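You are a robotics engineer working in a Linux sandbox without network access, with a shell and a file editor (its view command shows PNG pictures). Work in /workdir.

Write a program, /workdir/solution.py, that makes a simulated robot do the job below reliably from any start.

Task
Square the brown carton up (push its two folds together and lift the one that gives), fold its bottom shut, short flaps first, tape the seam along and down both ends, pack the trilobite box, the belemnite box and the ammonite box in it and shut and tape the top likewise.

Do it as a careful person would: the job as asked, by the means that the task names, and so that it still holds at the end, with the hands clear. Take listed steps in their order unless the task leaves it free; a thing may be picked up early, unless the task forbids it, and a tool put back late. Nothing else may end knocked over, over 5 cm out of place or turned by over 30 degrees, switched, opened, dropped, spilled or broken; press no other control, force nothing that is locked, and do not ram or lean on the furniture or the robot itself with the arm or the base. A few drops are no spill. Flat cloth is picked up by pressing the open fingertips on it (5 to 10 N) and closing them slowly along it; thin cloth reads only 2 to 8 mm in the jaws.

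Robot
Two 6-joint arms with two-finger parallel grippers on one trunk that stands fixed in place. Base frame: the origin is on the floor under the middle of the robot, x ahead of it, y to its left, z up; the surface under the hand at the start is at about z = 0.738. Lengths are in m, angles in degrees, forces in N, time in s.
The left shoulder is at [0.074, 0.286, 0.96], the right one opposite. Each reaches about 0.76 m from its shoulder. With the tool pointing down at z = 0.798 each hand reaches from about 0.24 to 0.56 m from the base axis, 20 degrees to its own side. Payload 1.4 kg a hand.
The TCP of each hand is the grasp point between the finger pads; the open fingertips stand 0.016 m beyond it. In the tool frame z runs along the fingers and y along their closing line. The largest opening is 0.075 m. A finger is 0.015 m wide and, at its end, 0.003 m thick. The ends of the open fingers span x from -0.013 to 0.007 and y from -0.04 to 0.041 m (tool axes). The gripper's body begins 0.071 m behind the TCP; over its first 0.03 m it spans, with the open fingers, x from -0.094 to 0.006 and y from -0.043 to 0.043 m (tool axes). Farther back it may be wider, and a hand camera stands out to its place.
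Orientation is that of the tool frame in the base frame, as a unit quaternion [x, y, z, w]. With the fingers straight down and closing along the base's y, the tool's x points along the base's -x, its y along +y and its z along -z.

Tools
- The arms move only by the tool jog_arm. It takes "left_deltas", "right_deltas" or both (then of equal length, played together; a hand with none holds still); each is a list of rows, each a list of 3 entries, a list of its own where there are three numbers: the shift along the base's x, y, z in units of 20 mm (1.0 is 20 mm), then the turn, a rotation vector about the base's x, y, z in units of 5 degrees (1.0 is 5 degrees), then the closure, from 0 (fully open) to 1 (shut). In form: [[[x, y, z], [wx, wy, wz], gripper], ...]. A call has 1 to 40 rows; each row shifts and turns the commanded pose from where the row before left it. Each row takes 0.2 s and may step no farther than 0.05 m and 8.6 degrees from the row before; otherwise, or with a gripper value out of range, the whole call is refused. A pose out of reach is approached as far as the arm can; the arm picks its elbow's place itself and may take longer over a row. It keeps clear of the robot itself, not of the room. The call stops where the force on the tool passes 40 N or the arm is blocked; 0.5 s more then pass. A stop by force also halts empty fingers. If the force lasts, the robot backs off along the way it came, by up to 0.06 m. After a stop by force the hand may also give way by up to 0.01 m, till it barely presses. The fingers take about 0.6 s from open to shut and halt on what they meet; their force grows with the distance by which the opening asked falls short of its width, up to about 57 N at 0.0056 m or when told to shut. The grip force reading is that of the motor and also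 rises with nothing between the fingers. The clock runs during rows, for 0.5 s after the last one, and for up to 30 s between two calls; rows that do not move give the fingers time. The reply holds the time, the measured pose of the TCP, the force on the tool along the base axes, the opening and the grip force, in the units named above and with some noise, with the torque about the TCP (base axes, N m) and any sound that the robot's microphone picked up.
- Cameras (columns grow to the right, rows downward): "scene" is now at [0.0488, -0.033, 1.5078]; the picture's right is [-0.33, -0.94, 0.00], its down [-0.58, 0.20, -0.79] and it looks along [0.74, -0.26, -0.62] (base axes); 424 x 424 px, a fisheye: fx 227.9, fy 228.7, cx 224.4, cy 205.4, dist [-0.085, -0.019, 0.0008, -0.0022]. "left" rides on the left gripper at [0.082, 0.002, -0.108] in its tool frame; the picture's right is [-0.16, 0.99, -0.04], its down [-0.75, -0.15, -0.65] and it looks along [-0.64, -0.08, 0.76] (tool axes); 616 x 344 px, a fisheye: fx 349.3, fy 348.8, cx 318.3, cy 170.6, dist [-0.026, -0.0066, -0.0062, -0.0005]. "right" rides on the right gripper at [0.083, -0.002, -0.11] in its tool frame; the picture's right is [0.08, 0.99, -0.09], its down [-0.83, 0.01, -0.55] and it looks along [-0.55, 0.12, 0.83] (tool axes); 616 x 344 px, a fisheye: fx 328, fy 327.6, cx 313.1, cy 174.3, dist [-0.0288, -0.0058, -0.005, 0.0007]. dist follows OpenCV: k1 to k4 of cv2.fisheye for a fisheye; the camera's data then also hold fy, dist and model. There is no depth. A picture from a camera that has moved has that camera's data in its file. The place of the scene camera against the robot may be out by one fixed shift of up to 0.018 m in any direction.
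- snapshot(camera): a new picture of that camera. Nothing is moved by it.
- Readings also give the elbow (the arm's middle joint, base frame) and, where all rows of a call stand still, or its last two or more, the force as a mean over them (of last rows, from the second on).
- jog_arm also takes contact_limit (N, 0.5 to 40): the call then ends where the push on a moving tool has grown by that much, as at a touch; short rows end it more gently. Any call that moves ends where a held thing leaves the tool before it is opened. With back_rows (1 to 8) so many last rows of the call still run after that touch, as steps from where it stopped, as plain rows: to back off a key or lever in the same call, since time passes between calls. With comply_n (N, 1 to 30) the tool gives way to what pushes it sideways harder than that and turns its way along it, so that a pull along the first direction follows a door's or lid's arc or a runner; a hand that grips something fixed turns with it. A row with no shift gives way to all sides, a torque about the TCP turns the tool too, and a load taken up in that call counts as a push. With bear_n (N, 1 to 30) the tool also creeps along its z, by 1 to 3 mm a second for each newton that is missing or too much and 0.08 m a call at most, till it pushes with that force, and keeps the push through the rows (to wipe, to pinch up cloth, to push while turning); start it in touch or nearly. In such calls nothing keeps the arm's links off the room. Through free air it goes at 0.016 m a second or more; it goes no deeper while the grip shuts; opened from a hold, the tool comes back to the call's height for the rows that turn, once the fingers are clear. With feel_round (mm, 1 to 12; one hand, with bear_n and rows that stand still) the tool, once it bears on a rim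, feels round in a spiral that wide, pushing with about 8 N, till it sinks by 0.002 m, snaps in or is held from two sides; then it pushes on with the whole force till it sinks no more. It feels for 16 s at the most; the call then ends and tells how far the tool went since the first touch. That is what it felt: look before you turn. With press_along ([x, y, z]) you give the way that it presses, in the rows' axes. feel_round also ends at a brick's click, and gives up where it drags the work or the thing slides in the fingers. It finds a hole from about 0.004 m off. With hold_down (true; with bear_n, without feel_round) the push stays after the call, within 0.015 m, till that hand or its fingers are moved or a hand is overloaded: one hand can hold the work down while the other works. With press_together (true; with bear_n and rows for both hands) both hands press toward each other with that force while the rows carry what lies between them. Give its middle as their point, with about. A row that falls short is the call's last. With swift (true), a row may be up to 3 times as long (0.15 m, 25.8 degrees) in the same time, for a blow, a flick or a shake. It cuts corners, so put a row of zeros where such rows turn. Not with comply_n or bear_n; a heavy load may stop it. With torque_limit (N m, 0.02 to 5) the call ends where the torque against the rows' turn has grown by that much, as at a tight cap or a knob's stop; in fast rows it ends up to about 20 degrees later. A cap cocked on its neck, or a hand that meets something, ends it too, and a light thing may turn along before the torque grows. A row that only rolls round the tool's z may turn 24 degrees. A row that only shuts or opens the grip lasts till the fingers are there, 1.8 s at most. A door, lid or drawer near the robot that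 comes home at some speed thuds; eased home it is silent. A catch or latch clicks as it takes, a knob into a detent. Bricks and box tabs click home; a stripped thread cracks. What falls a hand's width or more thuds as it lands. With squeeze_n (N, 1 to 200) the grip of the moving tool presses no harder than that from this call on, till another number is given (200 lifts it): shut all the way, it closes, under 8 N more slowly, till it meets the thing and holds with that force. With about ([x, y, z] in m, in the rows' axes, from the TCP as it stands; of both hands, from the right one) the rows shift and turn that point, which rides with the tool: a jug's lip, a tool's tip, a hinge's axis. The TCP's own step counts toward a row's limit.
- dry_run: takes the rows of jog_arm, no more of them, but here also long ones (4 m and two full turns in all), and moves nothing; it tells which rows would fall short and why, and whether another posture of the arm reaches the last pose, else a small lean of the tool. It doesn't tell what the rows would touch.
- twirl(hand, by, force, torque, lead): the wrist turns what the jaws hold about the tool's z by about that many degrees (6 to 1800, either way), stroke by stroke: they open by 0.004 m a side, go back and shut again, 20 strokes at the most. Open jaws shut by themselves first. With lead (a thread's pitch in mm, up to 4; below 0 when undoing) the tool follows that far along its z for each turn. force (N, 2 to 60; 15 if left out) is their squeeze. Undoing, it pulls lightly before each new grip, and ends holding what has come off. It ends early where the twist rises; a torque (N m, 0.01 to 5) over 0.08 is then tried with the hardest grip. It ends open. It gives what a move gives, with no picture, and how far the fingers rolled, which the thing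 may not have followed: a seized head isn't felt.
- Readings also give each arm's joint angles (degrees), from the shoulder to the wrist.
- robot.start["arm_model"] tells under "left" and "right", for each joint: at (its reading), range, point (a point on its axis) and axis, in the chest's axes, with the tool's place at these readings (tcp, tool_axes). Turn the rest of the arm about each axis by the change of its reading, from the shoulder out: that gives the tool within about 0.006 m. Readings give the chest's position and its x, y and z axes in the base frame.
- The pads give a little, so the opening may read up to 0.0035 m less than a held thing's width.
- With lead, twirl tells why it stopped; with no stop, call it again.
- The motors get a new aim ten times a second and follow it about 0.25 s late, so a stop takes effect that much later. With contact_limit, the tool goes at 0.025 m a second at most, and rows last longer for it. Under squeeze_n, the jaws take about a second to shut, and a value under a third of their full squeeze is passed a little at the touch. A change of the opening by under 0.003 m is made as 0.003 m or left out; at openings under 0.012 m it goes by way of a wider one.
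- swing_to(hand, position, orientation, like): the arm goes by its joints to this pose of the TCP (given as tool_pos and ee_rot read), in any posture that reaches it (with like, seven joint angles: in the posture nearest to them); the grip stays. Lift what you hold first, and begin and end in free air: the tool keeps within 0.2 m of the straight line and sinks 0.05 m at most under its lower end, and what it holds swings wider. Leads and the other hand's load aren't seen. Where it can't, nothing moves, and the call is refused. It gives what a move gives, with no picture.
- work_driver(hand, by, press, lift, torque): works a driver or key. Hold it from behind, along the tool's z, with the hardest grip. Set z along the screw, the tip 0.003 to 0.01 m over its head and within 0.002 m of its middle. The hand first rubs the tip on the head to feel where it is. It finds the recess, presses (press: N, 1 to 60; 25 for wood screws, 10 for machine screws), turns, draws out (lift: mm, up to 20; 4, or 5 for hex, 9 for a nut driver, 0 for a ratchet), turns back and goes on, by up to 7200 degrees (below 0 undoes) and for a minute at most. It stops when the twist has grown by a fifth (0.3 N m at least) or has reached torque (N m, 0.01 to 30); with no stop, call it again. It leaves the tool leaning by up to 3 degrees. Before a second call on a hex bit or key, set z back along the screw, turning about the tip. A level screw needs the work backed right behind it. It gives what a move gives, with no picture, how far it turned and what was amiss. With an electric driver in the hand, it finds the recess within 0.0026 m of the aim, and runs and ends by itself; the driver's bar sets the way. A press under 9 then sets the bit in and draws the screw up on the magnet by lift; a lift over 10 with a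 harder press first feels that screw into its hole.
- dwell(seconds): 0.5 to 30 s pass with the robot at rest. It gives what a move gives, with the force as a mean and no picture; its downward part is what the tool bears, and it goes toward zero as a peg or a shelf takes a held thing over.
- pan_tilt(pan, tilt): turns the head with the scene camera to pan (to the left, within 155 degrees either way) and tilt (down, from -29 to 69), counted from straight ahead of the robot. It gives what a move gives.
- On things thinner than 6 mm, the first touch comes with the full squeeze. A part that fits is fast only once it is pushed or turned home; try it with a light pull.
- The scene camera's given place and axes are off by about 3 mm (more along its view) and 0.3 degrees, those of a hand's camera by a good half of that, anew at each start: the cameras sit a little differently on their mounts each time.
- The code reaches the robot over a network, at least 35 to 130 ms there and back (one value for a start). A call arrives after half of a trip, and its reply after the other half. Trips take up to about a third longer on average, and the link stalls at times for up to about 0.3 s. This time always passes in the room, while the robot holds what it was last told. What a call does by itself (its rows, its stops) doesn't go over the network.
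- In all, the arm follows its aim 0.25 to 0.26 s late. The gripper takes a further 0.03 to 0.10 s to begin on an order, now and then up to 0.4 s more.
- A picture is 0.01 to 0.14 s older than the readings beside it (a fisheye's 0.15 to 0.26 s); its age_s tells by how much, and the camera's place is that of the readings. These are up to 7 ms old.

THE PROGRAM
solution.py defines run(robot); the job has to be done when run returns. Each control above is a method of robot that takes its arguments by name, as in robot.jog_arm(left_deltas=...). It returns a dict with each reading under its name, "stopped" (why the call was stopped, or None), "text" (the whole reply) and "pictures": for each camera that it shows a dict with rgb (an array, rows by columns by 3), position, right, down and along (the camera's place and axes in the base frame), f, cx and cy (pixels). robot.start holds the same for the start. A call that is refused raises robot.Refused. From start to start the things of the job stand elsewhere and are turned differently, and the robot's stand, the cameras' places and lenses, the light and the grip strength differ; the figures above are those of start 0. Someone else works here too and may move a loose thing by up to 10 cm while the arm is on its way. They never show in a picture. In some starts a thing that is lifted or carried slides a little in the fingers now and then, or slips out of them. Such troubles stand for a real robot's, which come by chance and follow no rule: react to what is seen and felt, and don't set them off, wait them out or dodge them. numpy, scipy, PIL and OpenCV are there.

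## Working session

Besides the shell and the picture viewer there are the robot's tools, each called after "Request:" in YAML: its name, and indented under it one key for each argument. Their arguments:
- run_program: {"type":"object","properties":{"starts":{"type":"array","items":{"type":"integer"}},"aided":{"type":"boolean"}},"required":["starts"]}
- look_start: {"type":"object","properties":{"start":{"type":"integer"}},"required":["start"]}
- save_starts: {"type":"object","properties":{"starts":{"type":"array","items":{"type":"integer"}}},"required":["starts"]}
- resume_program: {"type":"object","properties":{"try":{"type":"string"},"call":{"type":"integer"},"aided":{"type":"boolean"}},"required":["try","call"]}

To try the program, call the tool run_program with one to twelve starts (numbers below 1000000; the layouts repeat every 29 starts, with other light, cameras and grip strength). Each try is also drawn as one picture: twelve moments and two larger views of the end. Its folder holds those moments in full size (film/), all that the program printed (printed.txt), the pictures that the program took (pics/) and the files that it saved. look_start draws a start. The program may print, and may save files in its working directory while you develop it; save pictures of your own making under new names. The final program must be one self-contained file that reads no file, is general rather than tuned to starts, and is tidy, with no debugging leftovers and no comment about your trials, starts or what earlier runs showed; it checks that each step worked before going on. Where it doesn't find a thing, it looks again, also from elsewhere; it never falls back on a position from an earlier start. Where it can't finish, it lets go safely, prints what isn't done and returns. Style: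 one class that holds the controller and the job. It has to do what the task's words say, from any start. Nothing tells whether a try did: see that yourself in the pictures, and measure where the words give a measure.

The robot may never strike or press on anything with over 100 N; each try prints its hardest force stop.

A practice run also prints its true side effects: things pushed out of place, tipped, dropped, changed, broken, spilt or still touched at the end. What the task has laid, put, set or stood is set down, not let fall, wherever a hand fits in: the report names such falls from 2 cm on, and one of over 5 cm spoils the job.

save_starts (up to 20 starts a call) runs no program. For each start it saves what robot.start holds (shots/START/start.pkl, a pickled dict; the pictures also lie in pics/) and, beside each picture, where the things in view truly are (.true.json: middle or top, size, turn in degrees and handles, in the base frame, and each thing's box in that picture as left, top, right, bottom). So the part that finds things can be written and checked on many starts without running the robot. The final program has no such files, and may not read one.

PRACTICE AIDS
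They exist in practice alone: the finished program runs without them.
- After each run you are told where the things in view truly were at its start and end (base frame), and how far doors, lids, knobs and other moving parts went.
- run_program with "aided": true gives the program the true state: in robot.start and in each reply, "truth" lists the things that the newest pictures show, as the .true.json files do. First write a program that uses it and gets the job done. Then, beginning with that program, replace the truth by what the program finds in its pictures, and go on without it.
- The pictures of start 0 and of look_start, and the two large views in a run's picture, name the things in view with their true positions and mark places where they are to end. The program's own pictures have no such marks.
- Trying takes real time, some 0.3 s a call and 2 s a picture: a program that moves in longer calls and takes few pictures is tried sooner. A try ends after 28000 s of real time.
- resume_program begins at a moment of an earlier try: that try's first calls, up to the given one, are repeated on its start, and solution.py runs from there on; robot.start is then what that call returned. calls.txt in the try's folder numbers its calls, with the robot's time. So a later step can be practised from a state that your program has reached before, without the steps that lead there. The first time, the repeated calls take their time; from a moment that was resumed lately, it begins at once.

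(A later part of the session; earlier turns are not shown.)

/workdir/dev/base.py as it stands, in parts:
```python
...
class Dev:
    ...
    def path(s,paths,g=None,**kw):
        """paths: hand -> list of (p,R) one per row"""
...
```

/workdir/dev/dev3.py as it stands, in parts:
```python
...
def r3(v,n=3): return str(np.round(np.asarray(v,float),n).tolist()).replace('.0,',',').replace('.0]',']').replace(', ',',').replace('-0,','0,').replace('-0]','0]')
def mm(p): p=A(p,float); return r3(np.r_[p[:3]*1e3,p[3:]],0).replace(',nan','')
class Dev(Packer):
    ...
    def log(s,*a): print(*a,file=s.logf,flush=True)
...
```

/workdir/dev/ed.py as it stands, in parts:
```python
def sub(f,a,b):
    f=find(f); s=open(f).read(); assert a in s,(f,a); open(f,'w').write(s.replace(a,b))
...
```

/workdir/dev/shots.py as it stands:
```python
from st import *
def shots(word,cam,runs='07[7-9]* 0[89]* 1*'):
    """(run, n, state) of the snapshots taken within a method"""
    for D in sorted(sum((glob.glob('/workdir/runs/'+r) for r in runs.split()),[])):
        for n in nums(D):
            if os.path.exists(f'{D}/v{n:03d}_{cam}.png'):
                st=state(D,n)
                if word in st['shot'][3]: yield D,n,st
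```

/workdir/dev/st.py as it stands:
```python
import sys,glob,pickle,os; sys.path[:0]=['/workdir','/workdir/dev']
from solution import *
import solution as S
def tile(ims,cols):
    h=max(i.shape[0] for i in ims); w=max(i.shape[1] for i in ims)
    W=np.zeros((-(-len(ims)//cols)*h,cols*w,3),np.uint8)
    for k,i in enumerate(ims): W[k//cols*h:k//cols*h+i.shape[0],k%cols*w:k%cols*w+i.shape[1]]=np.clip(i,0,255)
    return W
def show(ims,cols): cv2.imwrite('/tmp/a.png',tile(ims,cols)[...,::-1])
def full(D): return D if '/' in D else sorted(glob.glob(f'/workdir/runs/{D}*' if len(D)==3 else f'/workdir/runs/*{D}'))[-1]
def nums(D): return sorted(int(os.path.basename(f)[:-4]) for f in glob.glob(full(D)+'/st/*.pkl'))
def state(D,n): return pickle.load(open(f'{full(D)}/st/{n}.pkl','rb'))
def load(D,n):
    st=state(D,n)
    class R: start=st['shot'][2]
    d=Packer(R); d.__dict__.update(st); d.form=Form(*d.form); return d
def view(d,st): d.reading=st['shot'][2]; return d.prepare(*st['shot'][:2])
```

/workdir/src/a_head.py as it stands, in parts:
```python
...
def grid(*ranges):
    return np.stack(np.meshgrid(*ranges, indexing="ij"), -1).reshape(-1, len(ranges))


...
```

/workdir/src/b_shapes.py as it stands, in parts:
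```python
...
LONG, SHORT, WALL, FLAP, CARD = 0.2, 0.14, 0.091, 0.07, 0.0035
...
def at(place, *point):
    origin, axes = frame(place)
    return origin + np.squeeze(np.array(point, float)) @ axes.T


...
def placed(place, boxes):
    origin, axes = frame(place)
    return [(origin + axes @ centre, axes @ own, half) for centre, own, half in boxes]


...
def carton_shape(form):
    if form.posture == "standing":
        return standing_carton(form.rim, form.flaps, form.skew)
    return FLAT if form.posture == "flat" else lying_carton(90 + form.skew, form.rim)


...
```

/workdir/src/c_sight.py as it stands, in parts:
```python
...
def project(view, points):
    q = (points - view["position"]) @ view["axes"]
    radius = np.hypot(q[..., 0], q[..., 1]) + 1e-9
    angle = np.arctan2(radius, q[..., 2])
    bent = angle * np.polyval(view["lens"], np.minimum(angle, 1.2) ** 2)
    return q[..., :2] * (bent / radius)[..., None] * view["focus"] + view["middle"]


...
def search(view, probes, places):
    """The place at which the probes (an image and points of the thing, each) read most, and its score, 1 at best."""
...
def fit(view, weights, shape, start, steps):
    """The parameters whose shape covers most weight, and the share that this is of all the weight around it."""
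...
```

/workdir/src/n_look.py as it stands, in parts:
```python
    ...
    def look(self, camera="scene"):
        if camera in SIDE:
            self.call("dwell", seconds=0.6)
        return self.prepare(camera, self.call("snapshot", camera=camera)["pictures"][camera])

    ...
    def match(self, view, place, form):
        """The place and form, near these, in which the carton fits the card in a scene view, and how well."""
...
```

```bash
cd /workdir && cat > dev/t_roll.py <<'E'
import glob,re,sys,numpy as np
for D in sorted(sum((glob.glob('/workdir/runs/'+r) for r in sys.argv[1].split()),[])):
    C=None; G=None; out=[]
    for l in open(D+'/log.txt'):
        m=re.search(r' C=\[([-\d,]+)\]',l)
        if m and m.group(1).count(',')==4: C=np.array(m.group(1).split(','),float)
        m=re.search(r' gun=\[([-\d,]+)\]',l)
        if m: G=np.array(m.group(1).split(','),float)
        if re.match(r'\d+ t\d+ roll',l):
            if ' F[' in l:
                a=np.radians(C[3]); x=np.array([np.cos(a),np.sin(a)]); x*=np.sign(x[0])
                p=np.array(re.search(r' r \[([-\d,]+)\]',l).group(1).split(','),float); e=np.array(re.search(r' e\[([-\d,]+)\]',l).group(1).split(','),float)
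                m=re.search(r'heard:([a-z, ]+?)( [A-Za-z]+=|$)',l.rstrip())
                out.append('%3.0f(%3.0f e%2.0f) %3.0f%-4s'%((G-C)[:2]@x+141*np.sin(np.radians(G[4]-90)),(p[:2]-C[:2])@x,e[:2]@x,G[4],m.group(1).replace('rip','r').replace('snap','S').replace(', ','') if m else '-')); n=l.split()[0]
        elif 'put_down' in l and out: print(D[-13:-10],D[-4:],n,' | '.join(out)); out=[]
E
python3 dev/t_roll.py '091* 093*'
```

```text
091 2036 162  -1( -8 e 1)  93rr   |  -4(-10 e-3)  87r    |   3(  0 e 4)  85rr  
091 2036 215  -3( -5 e 3)  93rr   |  -9(-12 e-4)  91r    |  -7(-10 e-7)  91rr  
091 2036 387  15( -6 e-9)  92-    |   6( -7 e-9)  90-    |   9( -5 e-5)  91rr  
091 2036 439  19(  3 e 0)  93rSrr |   4( -5 e-7)  90r    |  -1( -9 e-11)  90rr  
091 2042 186   5(-11 e 1)  94r    |  10( -5 e 3)  98r    |  21(  6 e 7)  99S   
091 2042 217  -7( -8 e-1)  93r    |  -5( -7 e-1)  92r    |   3(  2 e 2)  93rr  
091 2042 267   4( -0 e-4)  92r    |   9(  3 e-0)  93r    |   6(  0 e-2)  93rr  
091 2042 519  12(  4 e-2)  93rSr  |  11(  3 e-3)  93r    |   9(  1 e-2)  93rr  
091 2042 572  29(  6 e-1)  97-    |  29(  8 e 1)  97-    |  23(  2 e-2)  97-   
091 2042 600  47(  6 e-2) 103-    |  50(  8 e 1) 103-    |  44(  2 e-2) 103-   
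091 2042 628  15(  7 e-1)  93rSr  |  15(  6 e-1)  93r    |  10(  2 e-2)  93rr  
091 2045 167  -3( -8 e 5)  91rr   | -12( -9 e 1)  87r    |  -1( -2 e 1)  93rr  
091 2045 221  -3( -8 e-0)  93r    |  -4( -9 e-2)  92r    |  -1( -7 e-3)  93rr  
091 2045 431  10(  2 e-0)  93rSr  |   5( -1 e-3)  92r    |   3( -4 e-3)  92rr  
091 2045 481  19(  9 e 6)  95rSrr |   8( -2 e-4)  92-    |   5( -3 e-5)  92rr  
091 2046 151   1(-14 e 1)  91rrr  |   2(-15 e-2)  86r    |   0(-10 e-3)  92rr  
091 2046 204  -8(-13 e 3)  94rr   | -14(-19 e-5)  91-    |  -4( -9 e-1)  89rr  
091 2046 416  15( -5 e-5)  94-    |   0(-11 e-10)  91-    |  -1(-10 e-5)  86rr  
091 2046 469  13( -4 e-3)  94-    |   1(-12 e-10)  91-    |  -0(-11 e-7)  91rr  
091 2048 171  -5(-10 e-0)  93rr   |  -6(-10 e-2)  91r    |   2( -2 e 2)  92rr  
091 2048 223   5( -3 e-3)  92rr   |   5( -2 e-2)  92r    |   3( -4 e-2)  92rr  
091 2048 436  -0( -5 e-3)  92rSr  |   0( -6 e-3)  92r    |  -1( -6 e-2)  92rr  
091 2048 488   5( -3 e-4)  92rSr  |   5( -5 e-4)  92r    |   2( -7 e-4)  92rr  
093 2030 258  10(  6 e-2)  92r    |  10(  5 e-2)  92r    |  15(  8 e 4)  94r    |  19( 10 e 6)  95S   
093 2030 289   9(  1 e-6)  92r    |   6(  2 e-6)  91r    | -18(-22 e-29)  86r    |   6(  1 e-6)  91Sr   |  10(  2 e-6)  92rr  
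093 2030 359   2( -7 e 3)  94r    |   2( -6 e 4)  94r    |  -1(-10 e-3)  93r    |  10( -1 e-2)  94rr  
093 2030 579  30(  6 e-1)  96-    |  30(  7 e-1)  96-    |  22( -3 e-9)  94-    |  22( -3 e-9)  94-   
093 2030 608  18( 10 e 2)  93rSr  |  25( 15 e 8)  95-    |   5( -3 e-8)  91r    |   3( -6 e-10)  91rr  
093 2030 637  17(  7 e 1)  94rSr  |  15(  8 e 1)  93r    |  -0( -7 e-12)  90r    |   1( -8 e-13)  91rr  
093 2031 153 -13(-14 e 3)  92r    | -13(-16 e 2)  92r    |  -3(-11 e 5)  94r    |   1( -5 e 4)  94rr  
093 2031 183 -10(-12 e 1)  92r    | -13(-14 e 2)  92r    |  -8(-12 e 2)  92r    |  -3( -8 e-1)  93rr  
093 2031 238 -10(-16 e 3)  93r    | -14(-16 e 2)  92r    | -12(-17 e-1)  91r    |  -8(-13 e-4)  92rr  
093 2031 270  -7(-21 e-1)  94r    |  -7(-20 e-0)  94r    |  -4(-18 e-1)  93r    |   3(-12 e-1)  94rr  
093 2031 301 -13(-17 e 1)  92r    | -14(-17 e 1)  92r    | -13(-18 e-1)  92r    |  -6(-12 e-1)  92rr  
093 2031 551  15(  0 e 1)  94rSr  |  12(  0 e 1)  93r    |  12( -3 e-2)  93r    |  15(  1 e 3)  94rr  
093 2031 602  15(  4 e 4)  93rSr  |  13(  3 e 3)  93r    |   3( -6 e-6)  91r    |   6( -4 e-1)  92rr  
093 2035 149  -6( -9 e-0)  92r    | -15(-15 e 0)  91r    | -17(-17 e-4)  90-    | -10(-10 e-3)  91Sr  
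093 2035 245  -5( -9 e 1)  92r    |  -5( -9 e 1)  92r    |  -8(-11 e-3)  91r    |  -1( -5 e-0)  92rr  
093 2035 364  -0( -7 e-2)  92r    |  -5(-11 e-3)  92r    |  -2( -8 e 1)  92r    |  -2( -8 e-3)  92rr  
093 2035 573  12(  2 e 1)  93rSr  |  13(  3 e 2)  93r    |   1( -5 e-5)  90r    |  -0( -8 e-6)  91rr  
093 2035 624  23(  2 e 2)  95-    |  22(  2 e 2)  95-    |  13( -5 e-5)  93r    |  13( -7 e-6)  94rr  
093 2035 655  13(  3 e 2)  93rSr  |  13(  3 e 2)  93r    |   4( -2 e-2)  91r    |   2( -6 e-5)  91rr  
093 2049 151  -1( -6 e 3)  93r    |  -1( -7 e 2)  93r    |  -2(-10 e-2)  92r    |   6( -1 e 1)  93rr  
093 2049 204   0( -6 e 1)  93r    |  -0( -6 e 2)  93r    |  -0( -6 e 1)  92r    |   0( -5 e-1)  92rr  
093 2049 391  13(  4 e 3)  93rSr  |  14(  4 e 4)  93r    |   7( -6 e-5)  92r    |   4( -8 e-6)  92rr  
093 2049 444  15(  6 e 4)  93rSr  |  15(  7 e 5)  93r    |   5( -2 e-4)  91r    |   5( -5 e-5)  92rr  
093 2050 153  -8( -9 e-0)  92r    |  -8( -8 e 1)  92r    |   1( -3 e 5)  93r    |   1( -1 e 0)  93rr  
093 2050 204  -1( -9 e 2)  93r    |  -3( -9 e 2)  92r    |  -3(-11 e-1)  92r    |  -2( -8 e-4)  92rr  
093 2051 150   2( -4 e 3)  93r    |  -3( -6 e-0)  92-    |   4( -1 e 4)  93r    |   5(  1 e 1)  93rr  
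093 2051 202   2( -3 e-1)  92r    |  -2( -4 e-2)  91r    |   0( -4 e-2)  91r    |  -2( -5 e-5)  91rr  
093 2051 422  14(  5 e-0)  92rSr  |  13(  5 e-1)  92r    |   8( -0 e-5)  91r    |   4( -3 e-5)  91rr  
093 2051 473  14(  6 e 1)  92rSr  |  14(  5 e 0)  92r    |   2( -6 e-9)  90r    |   0( -8 e-10)  90rr  
```

```bash
cd /workdir && cat > /tmp/t.py <<'E'
import glob,re,sys,numpy as np
for D in sorted(sum((glob.glob('/workdir/runs/'+r) for r in sys.argv[1].split()),[])):
    C=None; out=[]; seen=''
    for l in open(D+'/log.txt'):
        m=re.search(r' C=\[([-\d,]+)\]',l)
        if m and m.group(1).count(',')==4: C=np.array(m.group(1).split(','),float)
        if 'seen' in l: seen=l.strip()[5:]; C0=C
        if re.match(r'\d+ t\d+ roll',l):
            if ' F[' in l: out.append(str((C-C0)[[0,1,3]].astype(int).tolist()).replace(' ','')); n=l.split()[0]
        elif 'put_down' in l and out: print(D[-4:],n,int(C[2]),seen,out[1],out[-1]); out=[]
E
python3 /tmp/t.py '093*' | sed 's/moved [0-9]* //'; sed -n '/def match/,/def room/p' src/n_look.py
```

```text
2030 258 854 [464,-335] 8  q0.95 err[5,-1]2 [1,0,0] [0,0,0]
2030 289 854 [464,-334] 6  q0.95 err[7,1]0 [-3,18,0] [-3,18,0]
2030 359 854 [454,-338] 13  q0.95 err[8,-1]0 [4,13,5] [4,13,5]
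2030 579 785 [456,-342] -4  q0.93 err[5,-1]0 [0,0,0] [0,0,0]
2030 608 785 [456,-342] -4  q0.95 err[5,-1]0 [1,0,0] [1,0,0]
2030 637 785 [457,-342] -4  q0.93 err[5,-2]0 [0,0,0] [0,0,0]
2031 153 849 [438,-202] 12  q0.96 err[-4,2]0 [4,8,4] [4,8,4]
2031 183 849 [443,-195] 16  q0.95 err[-3,2]0 [4,6,4] [4,6,4]
2031 238 849 [444,-201] 13  q0.96 err[-3,1]0 [6,8,4] [6,7,4]
2031 270 849 [450,-195] 18  q0.94 err[-2,0]0 [6,9,5] [6,9,5]
2031 301 849 [455,-186] 23  q0.95 err[-3,0]1 [3,12,5] [4,12,5]
2031 551 780 [434,-202] 11  q0.94 err[-2,0]1 [0,0,0] [0,0,0]
2031 602 780 [448,-196] 9  q0.93 err[-3,0]1 [0,0,0] [0,0,0]
2035 149 860 [402,-242] 12  q0.95 err[0,-3]0 [5,10,4] [5,9,4]
2035 245 860 [407,-234] 16  q0.95 err[0,-3]1 [2,5,3] [2,5,3]
2035 364 860 [414,-251] 14  q0.96 err[1,-4]2 [3,5,3] [3,5,3]
2035 573 791 [397,-252] 11  q0.96 err[0,-4]1 [0,1,0] [0,1,0]
2035 624 791 [406,-249] 11  q0.95 err[0,-4]1 [0,1,0] [0,1,0]
2035 655 791 [406,-249] 11  q0.96 err[0,-4]1 [0,0,0] [0,0,0]
2049 151 862 [415,-232] 8  q0.97 err[-1,1]-1 [1,10,2] [1,10,2]
2049 204 862 [419,-238] 13  q0.96 err[1,-1]-0 [2,4,2] [3,4,2]
2049 391 793 [410,-240] 12  q0.96 err[-1,0]1 [0,0,0] [0,0,0]
2049 444 793 [422,-240] 10  q0.96 err[-1,0]1 [0,1,0] [0,1,0]
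2050 153 850 [447,-193] 13  q0.84 err[2,3]1 [3,10,4] [3,9,4]
2050 204 850 [460,-198] 13  q0.85 err[2,2]1 [4,12,4] [4,12,4]
2051 150 866 [462,-209] 12  q0.95 err[2,6]0 [2,8,3] [2,7,3]
2051 202 866 [457,-207] 11  q0.95 err[4,5]0 [2,8,2] [4,5,2]
2051 422 797 [450,-226] 13  q0.96 err[2,4]2 [0,0,0] [0,0,0]
2051 473 797 [460,-204] 7  q0.96 err[2,4]1 [0,0,0] [0,0,0]
    def match(self, view, place, form):
        """The place and form, near these, in which the carton fits the card in a scene view, and how well."""
        others = sum((self.obstacles.get(name, []) for name in ("gun", "board", *self.boxes)), [])
        weights = np.minimum(2 * view["card"] - 1, 1 - self.backdrop) * view["clear"] * (1 - spread(silhouette(view, others), 5))
        found = np.r_[place, form.skew]
        for _ in range(4):
            before = found
            found, quality = fit(view, weights, lambda p: placed(p, carton_shape(form._replace(skew=p[4]))), before,
                                 [0.008, 0.008, 0, 4, 8 * shears(form)])
            if apart(found - before) < 0.01:
                break
        return found[:4], form._replace(skew=found[4]), quality

    def track(self, view=None, **changes):
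        """Look where the carton is, with these changes to its form; return how far that is from where it was thought to be."""
        before = self.carton
        self.set_carton(before, **changes)
        place, form, quality = self.match(view or self.look(), before, self.form)
        if quality > 0.45:
            self.set_carton(place, skew=form.skew)
        return apart(self.carton - before)

    def is_open(self, view):
        """Whether one looks into the standing carton, which is darker inside than card that faces up."""
        mouth = at(self.carton, grid([-0.03, 0, 0.03], np.linspace(-0.08, 0.08, 9), [self.form.rim + FLAP]))
        return np.median(sample(view["tint"], project(view, mouth))) < self.light - 0.45

    def stripe(self, view, line):
        """How much the carton differs in tint from the card on either side, at those points of a line that are in view."""
        pixels = project(view, at(self.carton, line + grid([-0.006, 0.006, -0.048, -0.04, 0.04, 0.048], [0], [0])[:, None]))
        middle, *sides = sample(cv2.blur(view["tint"], (3, 3)), pixels).reshape(3, 2, -1, 3).mean(1)
        seen = sample(view["clear"], pixels).reshape(3, 2, -1).min(1) > 0.5
        return np.where(seen[1:], np.linalg.norm(middle - sides, axis=-1), np.inf).min(0)[seen[0] & seen[1:].any(0)]

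    def room(self, places, outline, *skip):
```

```bash
cd /workdir && cat > dev/t_x.py <<'E'
from shots import *
I=[]
for D,n in (('093_start2031',145),('093_start2030',570)):
    D=full(D[4:]); n=[m for m in nums(D) if m<=n+1 and os.path.exists(f'{D}/v{m:03d}_scene.png')][-1]
    im=cv2.imread(f'{D}/v{n:03d}_scene.png')[...,::-1]; I.append(cv2.resize(im[110:270,150:330],None,fx=3.42,fy=3.42,interpolation=cv2.INTER_CUBIC)[:440])
for D,n in (('093_start2031',155),('093_start2030',581)):
    D=full(D[4:]); I.append(cv2.imread(f'{D}/v{n:03d}_right.png')[...,::-1])
show(I,2)
E
dev/py dev/t_x.py
```

```text
(no output)
```

View /tmp/a.png

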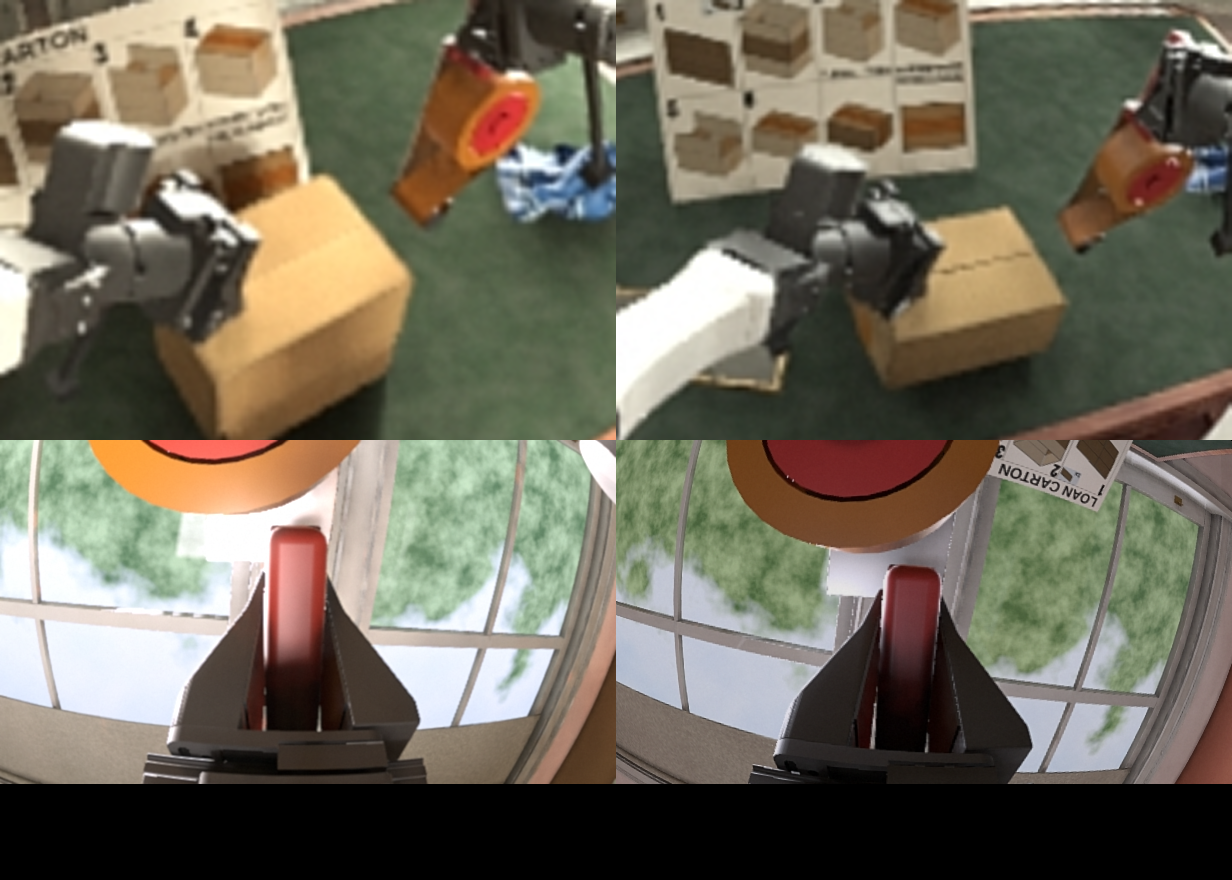

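```bash
cd /workdir && cat dev/ed.py; grep -n "stripe" src/*.py; sed -n '/^def classify/,/^def /p;/^def fit/,/^def /p' src/c_sight.py; sed -n '/def look/,/def spot_/p' src/n_look.py
```

```text
def sub(f,a,b):
    f=find(f); s=open(f).read(); assert a in s,(f,a); open(f,'w').write(s.replace(a,b))
def between(f,a,b,new):
    f=find(f); s=open(f).read(); i=s.index(a); j=s.index(b,i+1) if b else len(s); open(f,'w').write(s[:i]+new+s[j:])
def find(f):
    import glob; return f if '/' in f else glob.glob(f'/workdir/src/{f}*')[0]
def add(f,new): open(find(f),'a').write(new)
src/n_look.py:228:    def stripe(self, view, line):
src/o_carton.py:293:            stripe = self.stripe(view, grid([0], np.linspace(-0.08, 0.08, 9), [UPENDED + CARD]))
src/o_carton.py:294:            if (stripe > 0.4 * TAPED).sum() < 5 or not self.is_taped():
src/p_tape.py:320:        stripe = self.stripe(self.look("right"), line)
src/p_tape.py:321:        self.note(stripe)
src/p_tape.py:322:        return (stripe < TAPED).sum() < 2 and len(stripe) > 0.7 * len(line)
def classify(view, table, brown, felt):
    """Add to a view how much each pixel looks like felt, card, red plastic or glare, from 0 to 1."""
    rgb = view["rgb"] + 8
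    spots = project(view, grid(np.arange(0.25, 0.62, 0.01), np.arange(-0.7, 0.3, 0.01), [table]))
    colours = sample(np.log(cv2.blur(rgb, (3, 3))), np.vstack([view["middle"], spots[sample(view["clear"], spots) > 0.99]]))
    if felt is None:
        redness = colours @ [1.2, -1, 0]
        felt = np.median(colours[redness <= np.percentile(redness, 25)], 0)
    for _ in range(3):
        off = colours - felt
        felt = np.median([felt, *colours[(np.ptp(off, axis=1) < 0.12) & (np.abs(off.mean(1)) < 0.4)]], 0)
    tint = np.log(cv2.GaussianBlur(rgb, (0, 0), 0.6)) - felt
    warmth = rgb[..., 0] - 1.2 * np.exp(felt[0] - felt[2]) * rgb[..., 2]
    view["green"], view["tint"], off = felt, tint, tint
    for _ in range(4):
        view["felt"] = ramp(np.linalg.norm(np.diff(off), axis=-1), 0.2, 0.1) * ramp(np.abs(off.mean(-1)), 0.7, 0.45)
        weight = (view["felt"] * view["clear"])[..., None] * np.ones(3, np.float32)
        off = tint - cv2.blur(tint * weight, (31, 31)) / (cv2.blur(weight, (31, 31)) + 0.1)
    view["card"] = spread(ramp(tint[..., 0] - tint[..., 2], 0.6 * brown, 0.75 * brown), 3) * ramp(warmth / np.maximum(spread(warmth, 3), 5), 0.15, 0.85)
    view["red"] = ramp(np.log(rgb[..., 0] * rgb[..., 1:].min(-1) / rgb[..., 1] ** 2), 0.08, 0.24)
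    view["glare"] = ramp(rgb.min(-1), 195, 225)


def search(view, probes, places):
def fit(view, weights, shape, start, steps):
    """The parameters whose shape covers most weight, and the share that this is of all the weight around it."""
    cols, rows, width, height = cv2.boundingRect(spread(silhouette(view, shape(start)), 81).astype(np.uint8))
    if not width:
        return start, 0.0
    window = cv2.resize(weights[rows:rows + height, cols:cols + width].astype(np.float32), None, fx=3, fy=3)

    def covered(parameters):
        return window[silhouette(view, shape(parameters), (cols, rows), 3, window.shape) > 0]

    best, moves = np.array(start, float), np.diag(steps)[np.nonzero(steps)]
    most = covered(best).sum()
    for scale in 0.5 ** np.arange(6):
        for _ in range(8):
            before = most
            for move in np.vstack([moves, -moves]) * scale:
                gain = covered(best + move).sum()
                if gain > most:
                    best, most = best + move, gain
            if most == before:
                break
    return best, most / (window[window > 0].sum() + 500)


def trace(view, near, reach):
    def look(self, camera="scene"):
        if camera in SIDE:
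            self.call("dwell", seconds=0.6)
        return self.prepare(camera, self.call("snapshot", camera=camera)["pictures"][camera])

    def prepare(self, camera, picture):
        """A view from where the camera truly is, in which the arms are marked."""
        view = dict(view_of(picture), camera=camera)
        if camera == "scene":
            view["mount"] = view["position"]
        else:
            p, axes = np.array(self.reading[camera + "_tool_pos"]), from_quaternion(self.reading[camera + "_ee_rot"])
            view["mount"], view["joints"] = ((view["position"] - p) @ axes, axes.T @ view["axes"]), self.joints(camera)
        self.set_camera(view)
        clear = 1 - silhouette(view, [(STAND[0] + y * Y, STAND[1], STAND[2] * [1, 0.1, 1])
                                      for y in np.arange(-0.42, 0.43, 0.07) if camera == "scene"])
        for hand in SIDE:
            centres, radii = self.balls(hand, *self.pose(hand), self.width(hand))
            limbs = np.linspace(centres[-1], [centres[-5], shoulder(hand) - 0.06 * Z], 12).reshape(-1, 3)
            centres, radii = np.vstack([centres, limbs]), np.r_[radii, [0.038] * 24] + (0.005 if hand == camera else 0.012)
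            ahead = (centres - view["position"]) @ view["axes"]
            for pixel, radius, q in zip(project(view, centres), radii, ahead):
                if q[2] > radius:
                    cv2.circle(clear, (int(pixel[0]), int(pixel[1])), int(view["focus"][0] * radius / np.linalg.norm(q)) + 1, 0, -1)
        view["clear"] = clear * (cv2.blur(view["rgb"].max(-1), (5, 5)) > 14)
        classify(view, self.table, self.brown, self.green)
        return view

    def set_camera(self, view):
        if view["camera"] == "scene":
            view["position"] = view["mount"] + self.sight
        else:
            p, axes = self.true_pose(view["camera"], view["joints"])
            view["position"], view["axes"] = p + axes @ (view["mount"][0] + self.bracket[view["camera"]]), axes @ view["mount"][1]
        return view

    def places(self, step=0.02, turns=range(0, 360, 15), near=None, reach=0.13):
        """Places to search: all over the table, or near one."""
        low, high = ([0.2, -0.85], [0.72, 0.42]) if near is None else (near[:2] - reach, near[:2] + reach)
        return grid(np.arange(low[0], high[0], step), np.arange(low[1], high[1], step), [self.table], turns)

    def spot_flat(self, view):
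```

```bash
cd /workdir && cat > /tmp/e.py <<'E'
from ed import *
sub('n_','def stripe(self, view, line):','def stripe(self, view, place, line):')
sub('n_','project(view, at(self.carton, line + grid([-0.006','project(view, at(place, line + grid([-0.006')
sub('o_','self.stripe(view, grid','self.stripe(view, self.carton, grid')
sub('p_','''        stripe = self.stripe(self.look("right"), line)
''','''        view = self.look("right")
        place = fit(view, (2 * view["card"] - 1) * view["clear"], lambda p: placed(p, carton_shape(self.form)), self.carton, [0.008, 0.008, 0.004, 3])[0]
        stripe = self.stripe(view, place, line)
''')
E
dev/py /tmp/e.py; dev/re; cat > dev/t_tape.py <<'E'
from shots import *
import time
I=[]
for D,n,st in shots('is_taped','right',sys.argv[1]):
    d=load(D,n); v=view(d,st); rim=d.form.rim
    line = np.vstack([grid([0], [-LONG / 2 - CARD], rim - np.arange(0.003, 0.036, 0.008)), grid([0], np.arange(-0.1, -0.01, 0.008), [rim + CARD])])
    t=time.time(); place = fit(v, (2 * v["card"] - 1) * v["clear"], lambda p: placed(p, carton_shape(d.form)), d.carton, [0.008, 0.008, 0.004, 3])[0]; t=time.time()-t
    s=d.stripe(v,place,line); bad=len(s)<15 or np.sort(s)[1]<.35
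    if bad or len(sys.argv)>2: print(D[-4:],n,mm(place-d.carton),'%.1fs'%t,r3(s,2) if bad else r3(np.sort(s)[:2],2))
    if bad:
        im=(v['rgb']*(.6+.4*v['clear'][...,None])).astype(np.uint8).copy()
        for p in project(v, at(place, line + grid([-0.048, -0.008, 0.008, 0.048], [0], [0])[:, None])).reshape(-1,2): cv2.circle(im,(int(p[0]),int(p[1])),2,(0,255,255),-1)
        cv2.putText(im,f'{D[-4:]} {n}',(165,25),0,.9,(255,255,0),2); I.append(cv2.resize(im[:,160:500],None,fx=.7,fy=.7))
show(I[:10],5)
E
dev/py dev/t_tape.py '093*' all
```

```text
2030 268 [-3,0,-6,-3] 0.2s [0.68,0.81,0.8,0.76,0.76,0.79,0.88,0.25,0.01,0.02,0.03,0.02,0,0,0.01,0.05,0.03]
2030 299 [-7,17,-4,0] 0.2s [0.52,0.81]
2030 369 [1,13,-2,3] 0.2s [0.47,0.68]
2030 589 [-4,1,-3,-1] 0.2s [0.22,0.01,0.02,0,0.25,0.07,0.07,0.1,0.08,0.05,0.04,0.02,0.04,0.05,0.06,0.05,0.05]
2030 618 [-5,1,-2,0] 0.2s [0.18,0.01,0.02,0,0.12,0.12,0.41,0.91,0.89,0.9,0.91,0.9,0.89,0.88,0.89,0.9,0.9]
2030 647 [-7,1,-2,1] 0.2s [0.62,0.83]
2031 163 [-28,53,36,5] 0.2s [0.37,0.33,0.09,0.07,0.14]
2031 194 [-30,50,35,3] 0.2s [0.39,0.32,0.07,0.06,0.18,0.11]
2031 248 [7,8,-2,-2] 0.1s [0.29,0.43]
2031 281 [-29,55,31,4] 0.2s [0.65,0.53,0.28,0.02,0.06,0.75]
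2031 322 [64,44,-24,31] 0.2s [1.95,2.02,2.21,0.32,0.27,1.03,0.94,0.34,0.24]
2031 561 [2,0,0,-3] 0.1s [0.53,0.53]
2031 612 [26,20,-12,16] 0.2s [0.3,0.55,0.63,0.64,0.66,0.4,0.9,0.91,0.92,0.91,0.91,0.92,0.91,0.9,0.85,0.25,0.37]
2035 160 [8,12,-7,3] 0.2s [0.34,0.58,0.58,0.57,0.56,0.23,0.01,0.04,0.05,0.48,0.95,0.97,0.96,1.01,0.99,0.99,0.98]
2035 226 [9,13,-7,3] 0.2s [0.3,0.58,0.55,0.56,0.56,0.29,0.01,0.02,0.03,0.5,0.94,0.93,0.97,0.99,0.99,1.01,0.97]
2035 256 [6,12,-11,2] 0.2s [0.35,0.55]
2035 343 [2,4,-8,-2] 0.2s [0.14,0.03,0.02,0.01,0.01,0.02,0.08,0.08,0.13,0.13,0.15,0.13,0.09,0.07,0.06,0.19,0.81]
2035 375 [7,10,-8,1] 0.2s [0.41,0.5]
2035 553 [1,1,-4,-1] 0.2s [0.17,0.09,0.06,0.05,0.2,0.15,0.09,0.1,0.11,0.08,0.04,0.02,0.02,0.01,0.01,0.01,0.02]
2035 584 [0,4,-7,-1] 0.1s [0.54,0.54]
2035 635 [0,3,-6,-2] 0.1s [0.23,0,0.03,0.03,0.19,0.85,1.08,1.08,1.05,1.06,1.04,1.04,1.02,1.05,1.05,1.03,1.02]
2035 666 [-1,4,-6,-1] 0.1s [0.56,0.57]
2049 162 [4,4,-1,3] 0.2s [0.44,0.61]
2049 215 [5,1,0,3] 0.2s [0.41,0.56]
2049 402 [-1,-5,1,-1] 0.2s [0.49,0.56]
2049 455 [-1,-5,2,0] 0.2s [0.43,0.57]
2050 163 [-37,115,44,9] 0.3s []
2050 214 [-37,113,43,10] 0.3s []
2051 162 [6,-2,2,1] 0.2s [0.38,0.52]
2051 213 [6,-1,2,-1] 0.2s [0.49,0.52]
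2051 433 [0,-6,3,-2] 0.2s [0.45,0.54]
2051 485 [0,-8,3,-1] 0.2s [0.52,0.61]
```

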